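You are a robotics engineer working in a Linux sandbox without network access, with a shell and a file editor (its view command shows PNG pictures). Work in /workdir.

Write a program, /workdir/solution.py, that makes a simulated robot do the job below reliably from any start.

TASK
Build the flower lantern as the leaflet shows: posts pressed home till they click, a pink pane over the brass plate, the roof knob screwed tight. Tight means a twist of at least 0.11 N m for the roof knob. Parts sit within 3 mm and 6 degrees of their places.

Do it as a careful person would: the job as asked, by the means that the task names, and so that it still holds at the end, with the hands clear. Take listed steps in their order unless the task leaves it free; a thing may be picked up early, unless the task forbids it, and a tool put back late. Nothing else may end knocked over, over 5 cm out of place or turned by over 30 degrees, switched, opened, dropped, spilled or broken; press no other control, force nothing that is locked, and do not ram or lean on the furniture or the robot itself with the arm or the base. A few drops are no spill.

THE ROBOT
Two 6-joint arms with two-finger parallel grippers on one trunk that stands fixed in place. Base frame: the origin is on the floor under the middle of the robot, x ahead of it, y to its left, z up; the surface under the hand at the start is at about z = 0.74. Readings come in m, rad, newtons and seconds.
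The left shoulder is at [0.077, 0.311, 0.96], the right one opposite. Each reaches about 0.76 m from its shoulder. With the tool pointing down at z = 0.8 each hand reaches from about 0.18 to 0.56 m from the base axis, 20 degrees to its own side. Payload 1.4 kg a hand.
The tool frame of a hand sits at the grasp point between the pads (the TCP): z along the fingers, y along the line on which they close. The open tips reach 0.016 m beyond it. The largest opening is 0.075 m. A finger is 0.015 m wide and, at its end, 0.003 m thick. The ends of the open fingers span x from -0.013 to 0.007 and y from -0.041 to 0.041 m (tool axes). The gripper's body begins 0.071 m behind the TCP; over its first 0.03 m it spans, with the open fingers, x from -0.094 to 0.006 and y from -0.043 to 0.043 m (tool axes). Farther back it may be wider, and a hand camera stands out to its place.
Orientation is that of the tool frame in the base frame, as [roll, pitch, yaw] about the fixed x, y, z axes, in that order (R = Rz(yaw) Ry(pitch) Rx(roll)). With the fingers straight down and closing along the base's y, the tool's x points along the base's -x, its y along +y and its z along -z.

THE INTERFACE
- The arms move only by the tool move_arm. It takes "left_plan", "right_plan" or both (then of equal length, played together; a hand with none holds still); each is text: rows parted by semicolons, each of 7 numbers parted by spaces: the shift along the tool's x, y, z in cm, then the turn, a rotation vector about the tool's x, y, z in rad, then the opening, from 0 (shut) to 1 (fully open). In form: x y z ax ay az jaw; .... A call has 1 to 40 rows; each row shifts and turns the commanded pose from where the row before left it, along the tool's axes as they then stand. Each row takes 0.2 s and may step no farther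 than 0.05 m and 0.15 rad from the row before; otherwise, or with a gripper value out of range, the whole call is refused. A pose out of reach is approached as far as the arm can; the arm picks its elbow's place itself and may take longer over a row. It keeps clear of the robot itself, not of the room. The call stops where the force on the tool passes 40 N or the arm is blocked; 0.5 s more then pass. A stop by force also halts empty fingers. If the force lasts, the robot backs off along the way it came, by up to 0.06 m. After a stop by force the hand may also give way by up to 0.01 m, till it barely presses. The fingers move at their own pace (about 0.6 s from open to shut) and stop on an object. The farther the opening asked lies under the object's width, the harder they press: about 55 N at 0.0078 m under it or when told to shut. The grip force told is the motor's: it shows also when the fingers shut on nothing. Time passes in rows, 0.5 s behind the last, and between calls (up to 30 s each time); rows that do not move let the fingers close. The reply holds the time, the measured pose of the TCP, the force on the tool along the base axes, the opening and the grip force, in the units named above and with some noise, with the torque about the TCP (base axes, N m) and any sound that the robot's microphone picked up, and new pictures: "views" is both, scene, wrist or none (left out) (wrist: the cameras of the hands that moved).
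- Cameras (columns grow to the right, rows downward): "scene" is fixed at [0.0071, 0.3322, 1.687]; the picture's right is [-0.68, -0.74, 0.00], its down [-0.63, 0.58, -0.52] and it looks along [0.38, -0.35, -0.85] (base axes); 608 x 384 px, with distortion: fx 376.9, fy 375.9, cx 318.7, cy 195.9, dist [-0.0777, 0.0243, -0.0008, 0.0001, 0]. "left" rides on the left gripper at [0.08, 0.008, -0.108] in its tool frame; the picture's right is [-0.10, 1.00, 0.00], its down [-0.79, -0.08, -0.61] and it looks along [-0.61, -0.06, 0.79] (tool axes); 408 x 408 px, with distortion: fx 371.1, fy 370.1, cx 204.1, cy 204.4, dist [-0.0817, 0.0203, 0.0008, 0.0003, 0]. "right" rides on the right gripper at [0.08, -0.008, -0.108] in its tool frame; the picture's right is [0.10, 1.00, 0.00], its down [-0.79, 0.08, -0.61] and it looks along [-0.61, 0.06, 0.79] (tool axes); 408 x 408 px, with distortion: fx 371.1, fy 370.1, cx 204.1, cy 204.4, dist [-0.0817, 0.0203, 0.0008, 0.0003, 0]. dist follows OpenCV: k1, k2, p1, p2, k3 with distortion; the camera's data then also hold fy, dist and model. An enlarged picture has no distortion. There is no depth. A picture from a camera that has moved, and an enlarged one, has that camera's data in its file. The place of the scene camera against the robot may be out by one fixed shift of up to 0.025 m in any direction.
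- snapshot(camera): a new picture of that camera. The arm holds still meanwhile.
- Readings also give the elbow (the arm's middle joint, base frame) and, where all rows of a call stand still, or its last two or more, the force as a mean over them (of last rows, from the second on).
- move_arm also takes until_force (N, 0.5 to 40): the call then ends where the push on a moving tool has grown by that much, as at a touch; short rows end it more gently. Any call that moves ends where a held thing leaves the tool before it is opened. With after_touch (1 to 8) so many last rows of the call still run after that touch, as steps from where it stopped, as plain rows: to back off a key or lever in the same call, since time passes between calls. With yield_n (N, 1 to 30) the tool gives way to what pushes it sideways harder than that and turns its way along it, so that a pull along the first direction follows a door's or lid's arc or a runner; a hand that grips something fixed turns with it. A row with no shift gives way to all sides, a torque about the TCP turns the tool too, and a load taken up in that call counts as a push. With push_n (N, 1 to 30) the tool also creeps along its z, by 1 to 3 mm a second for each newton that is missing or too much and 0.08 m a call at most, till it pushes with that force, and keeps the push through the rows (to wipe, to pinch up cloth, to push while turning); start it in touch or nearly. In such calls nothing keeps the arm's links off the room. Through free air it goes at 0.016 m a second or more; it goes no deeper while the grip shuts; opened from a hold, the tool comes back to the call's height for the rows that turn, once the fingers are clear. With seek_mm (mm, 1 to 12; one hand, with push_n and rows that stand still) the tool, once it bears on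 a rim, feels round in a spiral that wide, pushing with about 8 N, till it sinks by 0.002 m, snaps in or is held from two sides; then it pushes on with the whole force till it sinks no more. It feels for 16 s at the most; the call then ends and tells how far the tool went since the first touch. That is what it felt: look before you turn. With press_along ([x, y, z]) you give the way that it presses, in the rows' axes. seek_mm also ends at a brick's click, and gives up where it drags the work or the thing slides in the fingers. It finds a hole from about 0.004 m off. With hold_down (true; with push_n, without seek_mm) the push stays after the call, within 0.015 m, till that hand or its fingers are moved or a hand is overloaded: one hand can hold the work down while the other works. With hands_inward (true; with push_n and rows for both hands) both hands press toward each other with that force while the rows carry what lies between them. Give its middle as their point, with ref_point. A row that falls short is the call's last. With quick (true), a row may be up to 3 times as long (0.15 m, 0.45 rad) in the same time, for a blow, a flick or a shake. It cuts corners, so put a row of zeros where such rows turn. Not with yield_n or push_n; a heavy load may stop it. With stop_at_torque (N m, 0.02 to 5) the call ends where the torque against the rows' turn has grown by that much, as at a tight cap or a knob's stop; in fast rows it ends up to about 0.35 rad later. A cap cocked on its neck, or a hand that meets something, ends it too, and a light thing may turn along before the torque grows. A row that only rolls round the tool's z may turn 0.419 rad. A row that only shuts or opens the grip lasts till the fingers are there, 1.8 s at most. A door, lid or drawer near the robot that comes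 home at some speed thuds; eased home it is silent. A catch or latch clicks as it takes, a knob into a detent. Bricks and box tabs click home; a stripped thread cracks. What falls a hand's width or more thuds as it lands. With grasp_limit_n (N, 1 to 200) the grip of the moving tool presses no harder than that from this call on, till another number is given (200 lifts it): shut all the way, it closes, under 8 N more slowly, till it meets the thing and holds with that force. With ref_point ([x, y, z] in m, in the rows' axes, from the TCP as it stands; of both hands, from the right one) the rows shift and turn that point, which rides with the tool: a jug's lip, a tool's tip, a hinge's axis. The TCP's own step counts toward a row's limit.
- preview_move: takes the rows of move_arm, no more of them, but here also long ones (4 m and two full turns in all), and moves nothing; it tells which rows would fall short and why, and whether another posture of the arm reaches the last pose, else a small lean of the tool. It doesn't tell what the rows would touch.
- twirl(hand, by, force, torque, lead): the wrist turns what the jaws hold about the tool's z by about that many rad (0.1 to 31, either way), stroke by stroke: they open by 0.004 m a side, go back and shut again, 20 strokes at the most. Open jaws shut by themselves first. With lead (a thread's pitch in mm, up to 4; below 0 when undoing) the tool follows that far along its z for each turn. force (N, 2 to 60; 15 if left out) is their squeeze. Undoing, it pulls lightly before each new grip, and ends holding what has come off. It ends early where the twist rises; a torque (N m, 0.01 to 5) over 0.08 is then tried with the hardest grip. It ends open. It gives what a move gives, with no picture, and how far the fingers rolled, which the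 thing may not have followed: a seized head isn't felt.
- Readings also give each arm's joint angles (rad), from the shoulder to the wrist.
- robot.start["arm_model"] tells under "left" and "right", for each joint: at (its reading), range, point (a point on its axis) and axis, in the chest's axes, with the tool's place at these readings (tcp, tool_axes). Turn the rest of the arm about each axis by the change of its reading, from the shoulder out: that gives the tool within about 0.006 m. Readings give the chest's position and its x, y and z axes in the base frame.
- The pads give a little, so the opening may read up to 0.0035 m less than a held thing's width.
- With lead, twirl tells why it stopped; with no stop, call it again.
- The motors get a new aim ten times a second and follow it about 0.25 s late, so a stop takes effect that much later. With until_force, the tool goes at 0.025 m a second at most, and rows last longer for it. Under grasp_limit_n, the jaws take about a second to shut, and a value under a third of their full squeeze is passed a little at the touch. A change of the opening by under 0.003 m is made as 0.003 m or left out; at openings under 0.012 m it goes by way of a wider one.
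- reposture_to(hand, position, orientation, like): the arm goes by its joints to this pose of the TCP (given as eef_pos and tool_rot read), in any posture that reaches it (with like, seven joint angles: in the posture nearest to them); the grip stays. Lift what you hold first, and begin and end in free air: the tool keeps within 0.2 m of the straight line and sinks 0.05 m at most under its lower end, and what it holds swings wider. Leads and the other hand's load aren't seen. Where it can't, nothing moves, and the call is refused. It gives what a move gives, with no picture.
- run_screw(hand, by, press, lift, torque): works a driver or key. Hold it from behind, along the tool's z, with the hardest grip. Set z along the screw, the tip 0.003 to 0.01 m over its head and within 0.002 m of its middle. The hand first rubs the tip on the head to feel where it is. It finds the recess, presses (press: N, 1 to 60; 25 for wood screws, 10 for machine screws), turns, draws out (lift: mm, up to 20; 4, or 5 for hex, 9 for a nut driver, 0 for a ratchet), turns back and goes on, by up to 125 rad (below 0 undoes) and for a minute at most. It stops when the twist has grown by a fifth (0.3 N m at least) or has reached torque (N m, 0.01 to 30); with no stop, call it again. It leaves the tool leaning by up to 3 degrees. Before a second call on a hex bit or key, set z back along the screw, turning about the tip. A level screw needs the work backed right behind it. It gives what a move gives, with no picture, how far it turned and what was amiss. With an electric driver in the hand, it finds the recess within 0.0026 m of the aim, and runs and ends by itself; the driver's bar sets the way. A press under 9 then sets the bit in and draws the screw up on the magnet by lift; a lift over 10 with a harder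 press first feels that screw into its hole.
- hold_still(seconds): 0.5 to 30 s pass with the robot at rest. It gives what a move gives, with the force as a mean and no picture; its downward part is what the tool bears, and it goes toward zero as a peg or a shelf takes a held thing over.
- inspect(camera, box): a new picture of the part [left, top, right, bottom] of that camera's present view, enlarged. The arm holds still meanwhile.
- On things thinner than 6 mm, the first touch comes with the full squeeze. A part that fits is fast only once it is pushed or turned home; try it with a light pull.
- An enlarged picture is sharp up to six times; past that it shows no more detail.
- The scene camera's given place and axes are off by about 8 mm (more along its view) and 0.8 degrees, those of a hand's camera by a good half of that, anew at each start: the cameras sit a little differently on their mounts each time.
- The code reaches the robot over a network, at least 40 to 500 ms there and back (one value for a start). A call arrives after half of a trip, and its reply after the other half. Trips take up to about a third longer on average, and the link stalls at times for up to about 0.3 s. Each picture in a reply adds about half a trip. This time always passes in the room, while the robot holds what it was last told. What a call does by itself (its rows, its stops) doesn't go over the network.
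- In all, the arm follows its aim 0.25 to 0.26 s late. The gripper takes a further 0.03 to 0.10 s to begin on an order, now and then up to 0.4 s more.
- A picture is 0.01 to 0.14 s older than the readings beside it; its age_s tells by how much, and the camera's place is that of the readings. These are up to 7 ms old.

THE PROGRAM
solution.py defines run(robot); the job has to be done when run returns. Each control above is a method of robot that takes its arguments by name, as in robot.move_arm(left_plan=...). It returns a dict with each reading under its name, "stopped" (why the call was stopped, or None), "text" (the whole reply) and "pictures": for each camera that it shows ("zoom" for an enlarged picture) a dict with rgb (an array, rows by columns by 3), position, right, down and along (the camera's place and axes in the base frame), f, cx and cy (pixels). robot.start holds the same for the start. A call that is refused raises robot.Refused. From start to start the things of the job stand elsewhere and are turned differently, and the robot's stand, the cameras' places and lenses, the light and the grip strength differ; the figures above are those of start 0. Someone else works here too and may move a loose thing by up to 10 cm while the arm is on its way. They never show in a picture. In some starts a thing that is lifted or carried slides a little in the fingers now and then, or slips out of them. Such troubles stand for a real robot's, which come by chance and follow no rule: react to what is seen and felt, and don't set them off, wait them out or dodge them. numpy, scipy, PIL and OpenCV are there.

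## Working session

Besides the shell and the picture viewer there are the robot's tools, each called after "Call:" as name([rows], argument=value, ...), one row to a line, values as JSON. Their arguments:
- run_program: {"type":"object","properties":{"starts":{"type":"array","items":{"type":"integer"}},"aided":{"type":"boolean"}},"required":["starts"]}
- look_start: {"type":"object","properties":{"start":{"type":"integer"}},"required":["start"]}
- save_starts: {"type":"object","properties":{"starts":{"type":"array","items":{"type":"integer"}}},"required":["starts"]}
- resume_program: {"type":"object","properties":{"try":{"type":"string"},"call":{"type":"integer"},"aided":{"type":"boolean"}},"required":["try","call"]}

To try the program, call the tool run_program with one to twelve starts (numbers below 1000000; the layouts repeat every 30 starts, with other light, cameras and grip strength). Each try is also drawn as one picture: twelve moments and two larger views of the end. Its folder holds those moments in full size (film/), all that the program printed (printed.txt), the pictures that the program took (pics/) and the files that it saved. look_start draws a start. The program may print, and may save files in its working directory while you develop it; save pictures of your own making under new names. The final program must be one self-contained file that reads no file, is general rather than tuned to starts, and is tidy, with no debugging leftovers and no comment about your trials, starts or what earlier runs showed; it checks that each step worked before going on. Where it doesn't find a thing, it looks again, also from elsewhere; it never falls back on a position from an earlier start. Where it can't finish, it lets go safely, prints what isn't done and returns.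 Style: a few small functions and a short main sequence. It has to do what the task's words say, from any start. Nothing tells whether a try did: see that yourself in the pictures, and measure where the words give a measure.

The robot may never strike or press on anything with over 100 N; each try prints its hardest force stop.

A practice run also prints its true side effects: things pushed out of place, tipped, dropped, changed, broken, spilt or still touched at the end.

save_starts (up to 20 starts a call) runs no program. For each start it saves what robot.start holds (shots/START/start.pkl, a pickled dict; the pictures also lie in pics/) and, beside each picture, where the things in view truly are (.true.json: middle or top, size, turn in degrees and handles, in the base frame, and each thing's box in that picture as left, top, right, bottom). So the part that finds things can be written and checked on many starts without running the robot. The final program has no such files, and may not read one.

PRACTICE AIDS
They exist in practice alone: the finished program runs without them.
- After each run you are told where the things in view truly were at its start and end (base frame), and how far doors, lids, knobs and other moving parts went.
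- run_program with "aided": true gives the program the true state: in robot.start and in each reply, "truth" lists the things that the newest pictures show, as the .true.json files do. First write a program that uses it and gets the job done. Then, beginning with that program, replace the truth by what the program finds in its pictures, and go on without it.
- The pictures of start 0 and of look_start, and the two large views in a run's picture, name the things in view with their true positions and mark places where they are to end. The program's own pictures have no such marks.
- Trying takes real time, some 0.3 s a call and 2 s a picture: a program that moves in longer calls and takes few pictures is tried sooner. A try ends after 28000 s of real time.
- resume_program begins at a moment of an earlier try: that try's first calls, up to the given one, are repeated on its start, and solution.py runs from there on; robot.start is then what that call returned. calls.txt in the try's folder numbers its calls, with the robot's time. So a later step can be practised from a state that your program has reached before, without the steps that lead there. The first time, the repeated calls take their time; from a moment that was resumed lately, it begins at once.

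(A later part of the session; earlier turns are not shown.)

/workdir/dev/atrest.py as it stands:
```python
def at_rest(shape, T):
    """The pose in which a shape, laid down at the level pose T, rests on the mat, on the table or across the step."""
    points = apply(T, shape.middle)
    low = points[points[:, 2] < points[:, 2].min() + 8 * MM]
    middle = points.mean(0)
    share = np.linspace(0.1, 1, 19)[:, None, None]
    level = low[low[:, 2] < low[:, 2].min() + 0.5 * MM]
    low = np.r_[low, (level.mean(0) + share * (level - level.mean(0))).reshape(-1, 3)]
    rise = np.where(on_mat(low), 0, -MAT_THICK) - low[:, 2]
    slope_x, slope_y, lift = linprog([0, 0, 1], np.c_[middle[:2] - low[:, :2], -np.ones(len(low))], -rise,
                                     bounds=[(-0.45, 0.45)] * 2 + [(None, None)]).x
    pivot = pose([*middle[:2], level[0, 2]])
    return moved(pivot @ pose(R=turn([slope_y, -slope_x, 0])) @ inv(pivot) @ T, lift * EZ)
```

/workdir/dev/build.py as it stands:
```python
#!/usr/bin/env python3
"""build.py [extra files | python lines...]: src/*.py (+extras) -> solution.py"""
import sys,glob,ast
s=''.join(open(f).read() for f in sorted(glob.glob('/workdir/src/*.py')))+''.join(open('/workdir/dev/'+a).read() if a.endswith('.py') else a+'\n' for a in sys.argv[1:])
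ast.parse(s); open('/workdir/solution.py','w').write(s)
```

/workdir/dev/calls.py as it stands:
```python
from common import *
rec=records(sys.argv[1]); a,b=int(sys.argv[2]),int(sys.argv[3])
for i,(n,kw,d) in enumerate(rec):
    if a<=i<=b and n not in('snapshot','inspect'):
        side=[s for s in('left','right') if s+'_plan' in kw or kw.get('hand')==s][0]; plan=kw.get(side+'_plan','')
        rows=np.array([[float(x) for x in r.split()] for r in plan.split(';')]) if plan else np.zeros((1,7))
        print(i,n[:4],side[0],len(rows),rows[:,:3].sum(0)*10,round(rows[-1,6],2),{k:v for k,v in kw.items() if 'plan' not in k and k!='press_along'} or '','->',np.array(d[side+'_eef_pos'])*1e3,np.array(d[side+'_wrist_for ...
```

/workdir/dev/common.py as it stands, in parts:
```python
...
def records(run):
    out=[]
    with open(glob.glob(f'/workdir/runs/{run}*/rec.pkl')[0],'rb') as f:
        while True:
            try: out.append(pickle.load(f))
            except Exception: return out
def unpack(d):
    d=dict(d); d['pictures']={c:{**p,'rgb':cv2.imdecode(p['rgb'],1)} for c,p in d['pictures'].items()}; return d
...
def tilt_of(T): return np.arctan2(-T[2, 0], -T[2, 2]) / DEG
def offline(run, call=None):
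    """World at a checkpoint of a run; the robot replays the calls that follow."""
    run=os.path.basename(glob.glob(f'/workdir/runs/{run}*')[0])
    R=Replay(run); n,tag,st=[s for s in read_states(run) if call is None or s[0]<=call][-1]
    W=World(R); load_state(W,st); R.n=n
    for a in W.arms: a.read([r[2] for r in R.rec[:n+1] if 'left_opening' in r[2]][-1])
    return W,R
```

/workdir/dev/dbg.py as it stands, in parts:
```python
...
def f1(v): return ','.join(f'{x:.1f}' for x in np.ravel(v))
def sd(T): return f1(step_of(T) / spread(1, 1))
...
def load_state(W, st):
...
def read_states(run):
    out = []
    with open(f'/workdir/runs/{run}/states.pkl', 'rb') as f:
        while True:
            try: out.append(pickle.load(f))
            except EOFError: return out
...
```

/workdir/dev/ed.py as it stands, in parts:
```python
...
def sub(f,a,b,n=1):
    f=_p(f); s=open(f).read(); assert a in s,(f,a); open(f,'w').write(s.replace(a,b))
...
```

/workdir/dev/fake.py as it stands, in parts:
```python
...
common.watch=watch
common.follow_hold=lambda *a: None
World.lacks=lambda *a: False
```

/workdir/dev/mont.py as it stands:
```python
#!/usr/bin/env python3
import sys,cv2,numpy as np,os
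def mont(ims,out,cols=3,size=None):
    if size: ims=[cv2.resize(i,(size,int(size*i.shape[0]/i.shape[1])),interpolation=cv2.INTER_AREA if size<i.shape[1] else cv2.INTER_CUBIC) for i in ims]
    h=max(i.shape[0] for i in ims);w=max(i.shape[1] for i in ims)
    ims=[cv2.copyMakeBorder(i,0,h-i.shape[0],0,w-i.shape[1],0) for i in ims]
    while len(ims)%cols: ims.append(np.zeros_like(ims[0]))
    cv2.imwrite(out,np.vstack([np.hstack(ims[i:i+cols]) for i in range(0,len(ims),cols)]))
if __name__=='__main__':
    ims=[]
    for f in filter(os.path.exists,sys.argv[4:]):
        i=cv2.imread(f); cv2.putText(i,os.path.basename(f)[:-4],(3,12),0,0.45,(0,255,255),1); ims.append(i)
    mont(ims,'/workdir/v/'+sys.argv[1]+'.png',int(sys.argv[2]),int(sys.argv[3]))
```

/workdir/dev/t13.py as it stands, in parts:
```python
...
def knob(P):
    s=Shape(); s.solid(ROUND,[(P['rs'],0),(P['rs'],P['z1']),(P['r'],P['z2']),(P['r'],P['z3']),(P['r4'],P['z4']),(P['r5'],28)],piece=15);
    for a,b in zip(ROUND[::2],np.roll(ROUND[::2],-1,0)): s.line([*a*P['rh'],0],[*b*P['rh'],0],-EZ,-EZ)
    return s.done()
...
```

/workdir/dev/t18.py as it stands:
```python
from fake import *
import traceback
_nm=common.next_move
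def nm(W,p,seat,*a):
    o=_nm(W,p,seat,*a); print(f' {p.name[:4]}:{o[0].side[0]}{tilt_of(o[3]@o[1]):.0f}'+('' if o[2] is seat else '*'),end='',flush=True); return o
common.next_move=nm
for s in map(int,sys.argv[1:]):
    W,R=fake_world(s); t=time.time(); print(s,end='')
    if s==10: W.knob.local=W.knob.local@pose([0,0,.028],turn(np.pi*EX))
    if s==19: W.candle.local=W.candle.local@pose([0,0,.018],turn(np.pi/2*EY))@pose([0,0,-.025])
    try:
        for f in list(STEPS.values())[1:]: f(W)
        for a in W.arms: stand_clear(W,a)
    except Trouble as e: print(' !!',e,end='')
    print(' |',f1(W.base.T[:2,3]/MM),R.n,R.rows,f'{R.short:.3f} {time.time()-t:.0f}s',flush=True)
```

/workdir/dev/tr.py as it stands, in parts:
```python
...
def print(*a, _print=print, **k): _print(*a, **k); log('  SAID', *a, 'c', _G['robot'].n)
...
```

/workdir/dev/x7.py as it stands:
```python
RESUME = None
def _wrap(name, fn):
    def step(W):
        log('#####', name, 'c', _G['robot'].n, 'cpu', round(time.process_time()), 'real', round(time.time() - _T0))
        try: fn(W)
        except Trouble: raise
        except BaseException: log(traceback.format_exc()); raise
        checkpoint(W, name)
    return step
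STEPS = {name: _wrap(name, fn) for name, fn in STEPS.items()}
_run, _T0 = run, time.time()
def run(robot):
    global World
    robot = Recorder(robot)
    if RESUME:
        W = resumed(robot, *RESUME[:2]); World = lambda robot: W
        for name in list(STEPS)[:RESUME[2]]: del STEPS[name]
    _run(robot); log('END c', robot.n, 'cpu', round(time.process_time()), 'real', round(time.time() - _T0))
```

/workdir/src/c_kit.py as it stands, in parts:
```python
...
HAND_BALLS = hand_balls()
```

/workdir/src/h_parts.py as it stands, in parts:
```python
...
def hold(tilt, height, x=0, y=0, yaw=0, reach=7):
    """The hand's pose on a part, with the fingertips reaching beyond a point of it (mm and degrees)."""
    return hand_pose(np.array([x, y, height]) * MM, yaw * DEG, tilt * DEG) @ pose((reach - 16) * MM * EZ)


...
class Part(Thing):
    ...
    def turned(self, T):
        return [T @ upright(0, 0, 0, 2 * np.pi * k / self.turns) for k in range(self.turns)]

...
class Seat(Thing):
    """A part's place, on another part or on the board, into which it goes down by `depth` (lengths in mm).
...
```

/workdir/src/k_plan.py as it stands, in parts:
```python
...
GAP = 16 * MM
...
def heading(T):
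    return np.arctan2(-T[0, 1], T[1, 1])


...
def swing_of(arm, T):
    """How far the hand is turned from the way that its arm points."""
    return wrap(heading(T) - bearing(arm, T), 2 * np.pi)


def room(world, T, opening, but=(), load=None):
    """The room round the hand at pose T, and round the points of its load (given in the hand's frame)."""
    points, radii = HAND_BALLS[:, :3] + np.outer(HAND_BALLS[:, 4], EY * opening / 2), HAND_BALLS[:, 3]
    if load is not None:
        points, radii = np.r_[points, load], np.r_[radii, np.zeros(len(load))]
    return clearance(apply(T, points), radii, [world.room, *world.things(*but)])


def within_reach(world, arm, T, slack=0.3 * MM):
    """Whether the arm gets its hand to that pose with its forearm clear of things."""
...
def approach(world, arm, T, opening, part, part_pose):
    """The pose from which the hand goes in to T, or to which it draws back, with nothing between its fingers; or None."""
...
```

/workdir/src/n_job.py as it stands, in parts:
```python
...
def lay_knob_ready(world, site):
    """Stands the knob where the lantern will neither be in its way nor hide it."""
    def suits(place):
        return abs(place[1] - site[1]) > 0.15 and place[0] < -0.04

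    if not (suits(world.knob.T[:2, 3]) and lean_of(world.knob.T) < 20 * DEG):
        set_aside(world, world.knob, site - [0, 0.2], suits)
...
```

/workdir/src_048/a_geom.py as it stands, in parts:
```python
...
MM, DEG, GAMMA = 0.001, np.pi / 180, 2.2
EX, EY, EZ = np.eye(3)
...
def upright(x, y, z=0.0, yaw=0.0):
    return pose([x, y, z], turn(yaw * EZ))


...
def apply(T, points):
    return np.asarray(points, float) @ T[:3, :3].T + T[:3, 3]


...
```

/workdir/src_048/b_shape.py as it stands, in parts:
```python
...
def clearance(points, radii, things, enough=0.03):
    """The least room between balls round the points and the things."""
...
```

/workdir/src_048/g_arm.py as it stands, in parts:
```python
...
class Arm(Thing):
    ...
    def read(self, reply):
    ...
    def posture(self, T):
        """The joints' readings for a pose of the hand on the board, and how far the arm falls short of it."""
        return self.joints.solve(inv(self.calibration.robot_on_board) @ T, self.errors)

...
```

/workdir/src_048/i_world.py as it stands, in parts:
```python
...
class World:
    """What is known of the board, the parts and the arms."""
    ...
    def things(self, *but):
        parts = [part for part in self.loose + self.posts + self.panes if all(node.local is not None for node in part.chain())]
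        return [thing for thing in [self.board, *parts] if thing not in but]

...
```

```bash
cd /workdir/dev && python3 calls.py 048_start83 497 503; sed -n 366,373p ../runs/048_start83/log.txt | cut -c1-200; cat t39.py; ls ../runs/048_start83/ | grep n05 | head
```

```text
497 move r 1 [0. 0. 0.] 0.59  -> [ 367.6 -168.8  933.2] [-3.5 -1.9 -1.8] 0.044  
498 move r 5 [  2.68   0.02 -39.83] 0.59  -> [ 362.2 -169.1  971. ] [ 0.9 -0.5 -1.7] 0.044  
500 move r 12 [-32.52 156.21 163.8 ] 0.59  -> [370.6  -8.4 810.4] [-0.4  0.5  2.2] 0.044  
502 move r 1 [0. 0. 0.] 0.59  -> [370.6  -8.5 810.3] [-0.7  0.9  1. ] 0.044  
503 move r 4 [  2.05   0.5  -29.89] 0.59  -> [370.   -8.1 835.9] [ 1.4  2.7 -1.7] 0.044  
  settled roof 0.72 0.3,-0.4,0.0,-0.1,0.1,-0.2
  FINAL roof 0.4,-0.0,0.0,0.0,0.0,-0.3
##### knob c 499 cpu 176 real 1660
  chose right  tilt 0.0 0.0,-0.0,28.0 headings 30.5,120.2
  n0500 pick r board 151/156  -0.3,0.3,0.1,0.2,-0.1,-0.1
  settled knob 0.22 2.3,7.0,-0.0,0.1,-0.0,-0.0
  SAID Trying again, as the knob is not where it was. c 501
  FIND ['knob'] c 501
"""t39.py RUN a b name: truth of a thing whenever it changes"""
from common import *
rec=records(sys.argv[1]); a,b=int(sys.argv[2]),int(sys.argv[3]); last=None
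def tr(r):
    c=r.get('truth'); return [] if not c else c['things'] if isinstance(c,dict) else c
for n in range(a,min(b+1,len(rec))):
    s=' | '.join(f"{t['name'].split()[-1]} {f1(np.array(t['centre'])*1e3)} y{t['yaw']:.0f} t{t['tilt']}" for t in tr(rec[n][2]) if t['name'].split()[-1] in sys.argv[4:]).replace('.0','')
    if s and s!=last: print(f'c{n}',s,end=';  '); last=s
print()
n0500a.jpg
n0505a.jpg
n0507a.jpg
n0509a.jpg
n0512a.jpg
n0514a.jpg
n0516a.jpg
n0518a.jpg
n0520a.jpg
n0522a.jpg
```

```bash
cd /workdir/dev && cat common.py | head -60; cat > t66.py <<'E'
from common import *
import common
run='048_start83'
rec=records(run)
class R:
    start=unpack(rec[0][2]); Refused=Exception
W=World(R); load_state(W,[s for n,t,s in read_states(run) if n<=517][-1])
now=[r[2] for r in rec[:518] if 'left_opening' in r[2]][-1]
for a in W.arms: a.read(now)
k=W.knob; print(sd(k.T), sd(W.base.T), f1(k.T[:3,2]))
for a in W.arms:
  print(a.side,f1(a.shoulder/MM))
  for reach in (8,4,1):
    for tilt in list(range(-180,180,5)):
        g=hold(tilt,18,reach=reach); seat=Seat(k.T,depth=20)
        for T in k.turned(seat.T):
            h=T@g
            if h[2,2]<-.3 and abs(h[2,1])<.5:
                r=min(room(W,h,k.width+gap,[k]) for gap in (GAP,0))
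                if r>0: print(reach,tilt,'true tilt',f1(tilt_of(upright(0,0,0,-heading(h))@h)),'roll',f1(h[2,1]*57),'swing',f1(swing_of(a,h)/DEG),'room',f1(r/MM),within_reach(W,a,h),approach(W,a,h,k.width+GAP,k,T) is not None)
E
python3 t66.py | head -90
```

```text
import sys,pickle,glob,json,time
sys.path.insert(0,'/workdir/dev')
for f in sorted(glob.glob('/workdir/src/*.py')): exec(compile(open(f).read(),f,'exec'))
from mont import mont
from scipy.optimize import linprog
exec(open("/workdir/dev/atrest.py").read())
np.set_printoptions(precision=2,suppress=True,linewidth=200)
def campose(p):
    u,_,v=np.linalg.svd(np.c_[p['right'],p['down'],p['along']]); return pose(p['position'],u@v)
def load(run): return {n:(p,a) for n,p,a in pickle.load(open(f'/workdir/runs/{run}/log.pkl','rb'))}
def rectify(v,x0,x1,y0,y1,z=0,res=1.0):
    X,Y=np.meshgrid(np.arange(x1,x0,-res),np.arange(y1,y0,-res),indexing='ij')
    px=v.project(np.dstack([X,Y,np.full_like(X,z)])*MM)
    return (v.colours(px)*v.inside(px)[...,None]).astype(np.uint8)[...,::-1]
def gam(rgb): return (255*(np.asarray(rgb)/255.)**0.6).astype(np.uint8)
def draw(fit,view,k=2,things=None):
    im=cv2.resize(gam(view.rgb)[...,::-1],None,fx=k,fy=k,interpolation=cv2.INTER_CUBIC).copy()
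    for e in fit.edges:
        if e.view is not view: continue
        s=e.thing.shape
        a,b=(view.project(apply(e.thing.T,s.middle[e.index]+t*s.half[e.index])) for t in(-.5,.5))
        for p,q,m in zip(a,b,e.miss):
            c=(0,255,0) if abs(m)<1 else (0,0,255) if np.isfinite(m) else (255,128,0)
            cv2.line(im,tuple((((p+.5)*k-.5)*16).astype(int)),tuple((((q+.5)*k-.5)*16).astype(int)),c,1,cv2.LINE_AA,4)
    return im
def records(run):
    out=[]
    with open(glob.glob(f'/workdir/runs/{run}*/rec.pkl')[0],'rb') as f:
        while True:
            try: out.append(pickle.load(f))
            except Exception: return out
def unpack(d):
    d=dict(d); d['pictures']={c:{**p,'rgb':cv2.imdecode(p['rgb'],1)} for c,p in d['pictures'].items()}; return d
class Diverged(BaseException): pass
class Replay:
    class Refused(Exception): pass
    def __init__(self,run): self.rec=records(run); self.start=unpack(self.rec[0][2]); self.n=0
    def __getattr__(self,name):
        def call(**kw):
            self.n+=1
            if self.n>=len(self.rec) or self.rec[self.n][0]!=name: raise Diverged(self.n,name)
            return unpack(self.rec[self.n][2])
        return call
import os
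_src=open('/workdir/dev/dbg.py').read()
for _a,_b in (('def f1','def truths'),('def overlay','_states = open'),('def read_states','def resumed'),('def seat_err','def tilt_of')): exec(_src[_src.index(_a):_src.index(_b)])
def tilt_of(T): return np.arctan2(-T[2, 0], -T[2, 2]) / DEG
def offline(run, call=None):
    """World at a checkpoint of a run; the robot replays the calls that follow."""
    run=os.path.basename(glob.glob(f'/workdir/runs/{run}*')[0])
    R=Replay(run); n,tag,st=[s for s in read_states(run) if call is None or s[0]<=call][-1]
    W=World(R); load_state(W,st); R.n=n
    for a in W.arms: a.read([r[2] for r in R.rec[:n+1] if 'left_opening' in r[2]][-1])
    return W,R
-147.4,46.2,13.8,78.3,63.2,-78.4 -124.7,-64.4,-0.0,-0.0,-0.0,0.8 -0.2,-1.0,-0.0
left -442.7,402.3,170.6
8 -130 true tilt -39.9 roll 0.2 swing 129.2 room 2.4 False False
8 -125 true tilt -34.9 roll 0.2 swing 129.2 room 1.4 False False
8 -120 true tilt -29.9 roll 0.2 swing 129.3 room 0.5 False False
4 -130 true tilt -39.9 roll 0.2 swing 128.9 room 5.5 False True
4 -125 true tilt -34.9 roll 0.2 swing 129.0 room 4.0 False False
4 -120 true tilt -29.9 roll 0.2 swing 129.1 room 4.0 False False
1 -135 true tilt -44.9 roll 0.2 swing 128.7 room 0.3 False False
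1 -130 true tilt -39.9 roll 0.2 swing 128.8 room 7.8 False False
1 -125 true tilt -34.9 roll 14.9 swing 128.6 room 1.2 False True
1 -125 true tilt -34.9 roll 0.2 swing 128.9 room 6.8 False False
1 -125 true tilt -34.9 roll -14.6 swing 129.1 room 2.1 False False
1 -120 true tilt -29.9 roll 14.9 swing 128.7 room 1.0 False False
1 -120 true tilt -29.9 roll 0.2 swing 129.0 room 6.6 False False
1 -120 true tilt -29.9 roll -14.6 swing 129.2 room 1.4 False False
1 -115 true tilt -24.9 roll 0.2 swing 129.1 room 2.7 False False
1 -115 true tilt -24.9 roll -14.6 swing 129.3 room 0.0 False False
right -448.4,-201.2,170.7
8 -130 true tilt -39.9 roll 0.2 swing 39.4 room 2.4 False False
8 -125 true tilt -34.9 roll 0.2 swing 39.5 room 1.4 False False
8 -120 true tilt -29.9 roll 0.2 swing 39.5 room 0.5 False False
4 -130 true tilt -39.9 roll 0.2 swing 39.2 room 5.5 False False
4 -125 true tilt -34.9 roll 0.2 swing 39.2 room 4.0 False False
4 -120 true tilt -29.9 roll 0.2 swing 39.3 room 4.0 False False
1 -135 true tilt -44.9 roll 0.2 swing 38.9 room 0.3 False False
1 -130 true tilt -39.9 roll 0.2 swing 39.0 room 7.8 False False
1 -125 true tilt -34.9 roll 14.9 swing 39.5 room 1.2 False False
1 -125 true tilt -34.9 roll 0.2 swing 39.1 room 6.8 False False
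1 -125 true tilt -34.9 roll -14.6 swing 38.7 room 2.1 False False
1 -120 true tilt -29.9 roll 14.9 swing 39.6 room 1.0 False False
1 -120 true tilt -29.9 roll 0.2 swing 39.2 room 6.6 False False
1 -120 true tilt -29.9 roll -14.6 swing 38.8 room 1.4 True False
1 -115 true tilt -24.9 roll 0.2 swing 39.3 room 2.7 True False
1 -115 true tilt -24.9 roll -14.6 swing 38.9 room 0.0 True False
```

```bash
cd /workdir/dev && cat > t66.py <<'E'
from common import *
W,R=offline('048_start83',517)
k=W.knob
for tilt in (115,120,125,130,135):
  for reach in (8,4):
    g=hold(tilt,18,reach=reach)
    for T in k.turned(k.T):
        h=T@g
        if h[2,2]<-.3 and abs(h[2,1])<.2:
            pts=apply(h,HAND_BALLS[:, :3] + np.outer(HAND_BALLS[:, 4], EY * 0.022))
            print(tilt,reach,f1(tilt_of(upright(0,0,0,-heading(h))@h)),f1(heading(h)/DEG),[(t.name,f1(clearance(pts,HAND_BALLS[:,3],[t])/MM)) for t in [W.room]+W.things(k) if clearance(pts,HAND_BALLS[:,3],[t])<.008],[(within_reach(W,a,h),f1(a.posture(h)[1]/MM),approach(W,a,h,.044,k,T) is not None) for a in W.arms])
E
python3 t66.py; cat ../src/b_shape.py | sed -n 60,129p
```

```text
115 8 24.9 -102.4 [('board', '3.5'), ('base', '6.1'), ('frame', '-17.6'), ('roof', '-20.4'), ('post', '-1.0'), ('post', '-16.4'), ('pane', '-14.7'), ('pane', '-0.6')] [(True, '0.0', False), (np.False_, '106.6', False)]
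115 4 24.9 -102.4 [('board', '7.1'), ('frame', '-21.1'), ('roof', '-17.7'), ('post', '0.9'), ('post', '-12.8'), ('pane', '-11.1'), ('pane', '1.0')] [(True, '0.0', False), (np.False_, '107.1', False)]
120 8 29.9 -102.4 [('board', '3.2'), ('base', '7.4'), ('frame', '-20.5'), ('roof', '-13.7'), ('post', '1.5'), ('post', '-7.3'), ('pane', '-10.3'), ('pane', '5.1')] [(True, '0.1', False), (np.False_, '114.9', False)]
120 4 29.9 -102.4 [('board', '6.7'), ('frame', '-21.1'), ('roof', '-13.1'), ('post', '4.6'), ('post', '-5.7'), ('pane', '-8.1'), ('pane', '7.0')] [(True, '0.1', False), (np.False_, '115.4', False)]
125 8 34.9 -102.4 [('board', '3.1'), ('frame', '-14.9'), ('roof', '-11.9'), ('post', '4.2'), ('post', '-1.3'), ('pane', '-0.5')] [(True, '0.2', False), (np.False_, '123.5', False)]
125 4 34.9 -102.4 [('board', '6.4'), ('frame', '-12.6'), ('roof', '-15.0'), ('post', '6.4'), ('post', '1.0'), ('pane', '1.7')] [(True, '0.2', False), (np.False_, '124.1', False)]
130 8 39.9 -102.4 [('board', '3.0'), ('frame', '-4.9'), ('roof', '-9.8'), ('post', '4.6'), ('pane', '7.3')] [(True, '0.0', False), (np.False_, '126.5', False)]
130 4 39.9 -102.4 [('board', '6.1'), ('frame', '-4.5'), ('roof', '-12.3'), ('post', '4.0')] [(True, '0.0', False), (np.False_, '126.5', False)]
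135 8 44.9 -102.4 [('board', '3.1'), ('frame', '2.7'), ('roof', '-9.8')] [(True, '0.0', False), (np.False_, '137.2', False)]
135 4 44.9 -102.4 [('board', '5.9'), ('frame', '5.4'), ('roof', '-10.2')] [(True, '0.0', False), (np.False_, '140.0', False)]
    def done(self):
        rows = np.array(self.rows).reshape(-1, 13)
        self.middle, self.half, self.face1, self.face2 = (rows[:, i:i + 3] for i in (0, 3, 6, 9))
        self.kind = rows[:, 12].astype(int)
        self.normals = np.concatenate([np.zeros((0, 3))] + [normals for normals, _ in self.blocks])
        self.offsets = np.concatenate([[]] + [offsets for _, offsets in self.blocks])
        self.firsts = np.cumsum([0] + [len(offsets) for _, offsets in self.blocks])[:-1]
        self.radius = np.linalg.norm(self.middle, axis=1).max() if len(rows) else np.inf
        return self

    def facing(self, eyes, index=slice(None)):
        """Which of the pieces show as edges from each of the eyes, given in the shape's own frame."""
        a, b = (eyes @ face[index].T - (face * self.middle)[index].sum(1) for face in (self.face1, self.face2))
        return np.select([self.kind[index] == OUTLINE, self.kind[index] == CORNER],
                         [a * b < 0, np.minimum(a, b) > 0.01], np.maximum(a, b) > 0)


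class Thing:
    """A shape at a pose, given in the board's frame or in that of its holder."""

    def __init__(self, shape, local, holder=None, name=""):
        self.shape, self.local, self.holder, self.name = shape, local, holder, name

    @property
    def T(self):
        return self.holder.T @ self.local if self.holder else self.local

    def chain(self):
        return [self] + (self.holder.chain() if self.holder else [])


def first_hit(eye, points, things):
    """For each point, the share of the way from the eye at which a block of one of the things begins, or else 1."""
    hit = np.ones(len(points))
    for thing in things:
        shape, back = thing.shape, inv(thing.T)
        if not shape.blocks:
            continue
        origin = apply(back, eye)
        slope = (apply(back, points) - origin) @ shape.normals.T + 1e-12
        crossing = (shape.offsets - 0.4 * MM - shape.normals @ origin) / slope
        enter = np.maximum.reduceat(np.where(slope < 0, crossing, 0), shape.firsts, axis=1).clip(0)
        leave = np.minimum.reduceat(np.where(slope > 0, crossing, 1), shape.firsts, axis=1)
        hit = np.minimum(hit, np.where(enter < leave, enter, 1).min(1))
    return hit


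def hidden(eye, points, things):
    return first_hit(eye, points, things) < 1


def relief(eye, ground, things):
    """The height of what the eye sees in front of each point of the ground."""
    return eye[2] + (ground[:, 2] - eye[2]) * first_hit(eye, ground, things)


def gaps(points, thing):
    """How far each of the points is from the thing's nearest block, or a little less."""
    beyond = apply(inv(thing.T), points) @ thing.shape.normals.T - thing.shape.offsets
    return np.maximum.reduceat(beyond, thing.shape.firsts, axis=1).min(1)


def clearance(points, radii, things, enough=0.03):
    """The least room between balls round the points and the things."""
    room, middle = enough, points.mean(0)
    extent = (np.linalg.norm(points - middle, axis=1) + radii).max()
    for thing in things:
        if math.dist(middle, thing.T[:3, 3]) < extent + thing.shape.radius + room:
            room = min(room, (gaps(points, thing) - radii).min())
    return room
```

```bash
cd /workdir/dev && python3 - <<'E'
from ed import *
sub('n_job.py', '''    def suits(place):
        return abs(place[1] - site[1]) > 0.15 and place[0] < -0.04

    if not (suits(world.knob.T[:2, 3]) and''', '''    def suits(place, apart=0.195):
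        return abs(place[1] - site[1]) > apart and place[0] < -0.04

    if not (suits(world.knob.T[:2, 3], 0.15) and''')
sub('fake.py', "common.follow_hold=lambda *a: None", "common.follow_hold=lambda *a,**k: None")
E
grep -n "apart=0.195" ../src/n_job.py; sh all.sh t18.py
```

```text
7:    def suits(place, apart=0.195):
0 cup:l30 cand:r10 base:r10 r40 l20 l30 l10 r10 r10 r10 r10 knob:r30 fram:l20 roof:r10 knob:r-0 | -125.0,-34.3 286 2112 0.000 37s
2 cup:l10 cand:l10 roof:l40 knob:r10 base:l20 l40 l20 l30 l20 r20 r10 r10 r10 fram:l20 roof:l30 knob:r-0 | -125.0,-234.3 297 2216 0.000 23s
4 cup:l20 cand:l20 roof:r20 knob:r10 base:r20 l40 l20 l30 l10 r10 r10 r10 r10 fram:l20 roof:r20 knob:r-0 | -125.0,-134.3 297 2198 0.000 21s
6 cup:l10 cand:l10 knob:l10 base:l10 l20 l10 l10 l10 r10 r10 r10 r10 fram:l10 roof:r10 knob:r-0 | -125.0,-113.9 285 2096 0.000 17s
8 cup:r10 cand:l40 base:r10 l40 l20 l30 l10 r10 r10 r10 r10 fram:l20 roof:r10 knob:r-0 | -125.0,-84.3 276 2083 0.000 20s
10 cup:r10 cand:l30 base:r10 knob:r40* knob:r50* knob:l-40* knob:r30 l20 l10 l10 l10 r10 r10 r10 r10 fram:l10 roof:r10 knob:r-0 | -125.0,36.1 315 2375 0.000 65s
12 cup:r10 cand:r10 knob:r10 base:r10 r40 l20 l30 l10 r10 r10 r10 r10 fram:l20 roof:r10 knob:r-0 | -125.0,-34.3 285 2074 0.000 17s
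14 cup:l10 cand:l20 knob:r-0 base:r10 l20 l10 l10 l10 r10 r10 r10 r10 fram:l10 roof:r10 knob:r-0 | -125.0,-63.9 287 2149 0.000 24s
16 cup:r10 cand:l30 knob:r-0 base:r10 l40 l20 l30 l10 r10 r10 r10 r10 fram:l20 roof:r10 knob:r-0 | -125.0,-84.3 287 2152 0.000 20s
18 cup:r40 cand:r10 base:r10 r30 l30 l30 l20 r10 r10 r10 r20 fram:r-0 roof:r10 knob:r-0 | -125.0,65.7 272 2025 0.000 16s
20 cup:l10 cand:l10 roof:r40 base:l20 l40 l20 l30 l10 r20 r10 r10 r10 fram:l20 roof:l30 knob:r-0 | -125.0,-184.3 286 2157 0.000 20s
22 cup:r10 cand:l30 knob:r30 base:r10 r40 l20 l30 l10 r10 r10 r10 r10 fram:l20 roof:r10 knob:r-0 | -125.0,-34.3 287 2124 0.000 21s
24 cup:r10 cand:r10 knob:r10 base:r10 r40 l20 l30 l10 r10 r10 r10 r10 fram:l20 roof:r10 knob:r-0 | -125.0,-34.3 285 2062 0.000 17s
26 cup:r20 cand:l20 roof:r10 base:r20 l40 l20 l30 l10 r10 r10 r10 r10 fram:l20 roof:r10 knob:r-0 | -125.0,-134.3 287 2121 0.000 21s
28 cup:l-10 cand:l10 knob:l10 base:l10 l20 l10 l10 l10 r10 r10 r10 r10 fram:l10 roof:r10 knob:r-0 | -125.0,-163.9 285 2090 0.000 17s
1 cup:r50 cand:r10 knob:l10 base:r10 r40 l20 l30 l10 r10 r10 r10 r10 fram:r10 roof:r10 knob:l-0* knob:r-0 | -125.0,-34.3 295 2174 0.000 20s
3 cup:r10 cand:r20 knob:r10 base:r10 l40 l20 l30 l10 r10 r10 r10 r10 fram:l20 roof:r10 knob:r-0 | -125.0,-84.3 285 2097 0.000 19s
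5 cup:r20 cand:r10 base:r10 l40 l20 l30 l10 r10 r10 r10 r10 knob:r30 fram:l20 roof:r10 knob:r-0 | -125.0,-84.3 285 2116 0.000 36s
7 cup:r10 cand:r10 base:r10 l20 l10 l10 l10 r10 r10 r10 r10 fram:l10 roof:r10 knob:r-0 | -125.0,-13.9 275 2049 0.000 16s
9 cup:r10 cand:l20 knob:r-0 base:r10 l20 l10 l10 l10 r10 r10 r10 r10 fram:l10 roof:r10 knob:r-0 | -125.0,-13.9 288 2152 0.000 18s
11 cup:l10 cand:l10 knob:l10 base:l10 l20 l10 l10 l10 r10 r10 r10 r10 fram:l10 roof:r10 knob:r-0 | -125.0,-113.9 285 2071 0.000 18s
13 cup:r10 cand:r10 knob:r10 base:r10 r40 l20 l30 l10 r10 r10 r10 r10 fram:l20 roof:r10 knob:r-0 | -125.0,-34.3 285 2083 0.000 17s
15 cup:l20 cand:l20 roof:r20 knob:r10 base:r20 l40 l20 l30 l10 r10 r10 r10 r10 fram:l20 roof:r20 knob:r-0 | -125.0,-134.3 297 2183 0.000 23s
17 cup:l-10 cand:r10 knob:l10 base:r10 l20 l10 l10 l10 r10 r10 r10 r10 fram:l10 roof:r10 knob:r-0 | -125.0,-13.9 289 2187 0.000 19s
19 cup:r-0 cand:l-50* cand:r10 knob:l10 base:r10 r40 l20 l30 l10 r10 r10 r10 r10 fram:l20 roof:r10 knob:r-0 | -125.0,-34.3 300 2230 0.014 22s
21 cup:r10 cand:r10 knob:r10 base:r10 r40 l20 l30 l10 r10 r10 r10 r10 fram:l20 roof:r10 knob:r-0 | -125.0,-34.3 285 2052 0.000 18s
23 cup:r20 cand:l30 base:r10 r40 l20 l30 l10 r10 r10 r10 r10 fram:l20 roof:r10 knob:r-0 | -125.0,-34.3 277 2078 0.000 18s
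25 cup:r10 cand:r10 knob:r10 base:r10 r30 l30 l30 l20 r10 r10 r10 r20 fram:r20 roof:r10 knob:r-0 | -125.0,65.7 283 2076 0.000 19s
27 cup:r40 cand:r20 knob:r10 base:r10 l20 l10 l10 l10 r10 r10 r10 r10 fram:l10 roof:r10 knob:r-0 | -125.0,36.1 286 2141 0.000 18s
29 cup:r-0 cand:r10 knob:l10 base:r10 r40 l20 l30 l10 r10 r10 r10 r10 fram:l20 roof:r10 knob:r-0 | -125.0,-34.3 287 2131 0.014 21s
```

```bash
cd /workdir && rm -rf src_049 && cp -r src src_049 && cd dev && ./build.py dbg.py tr.py x7.py
```

```text
(no output)
```

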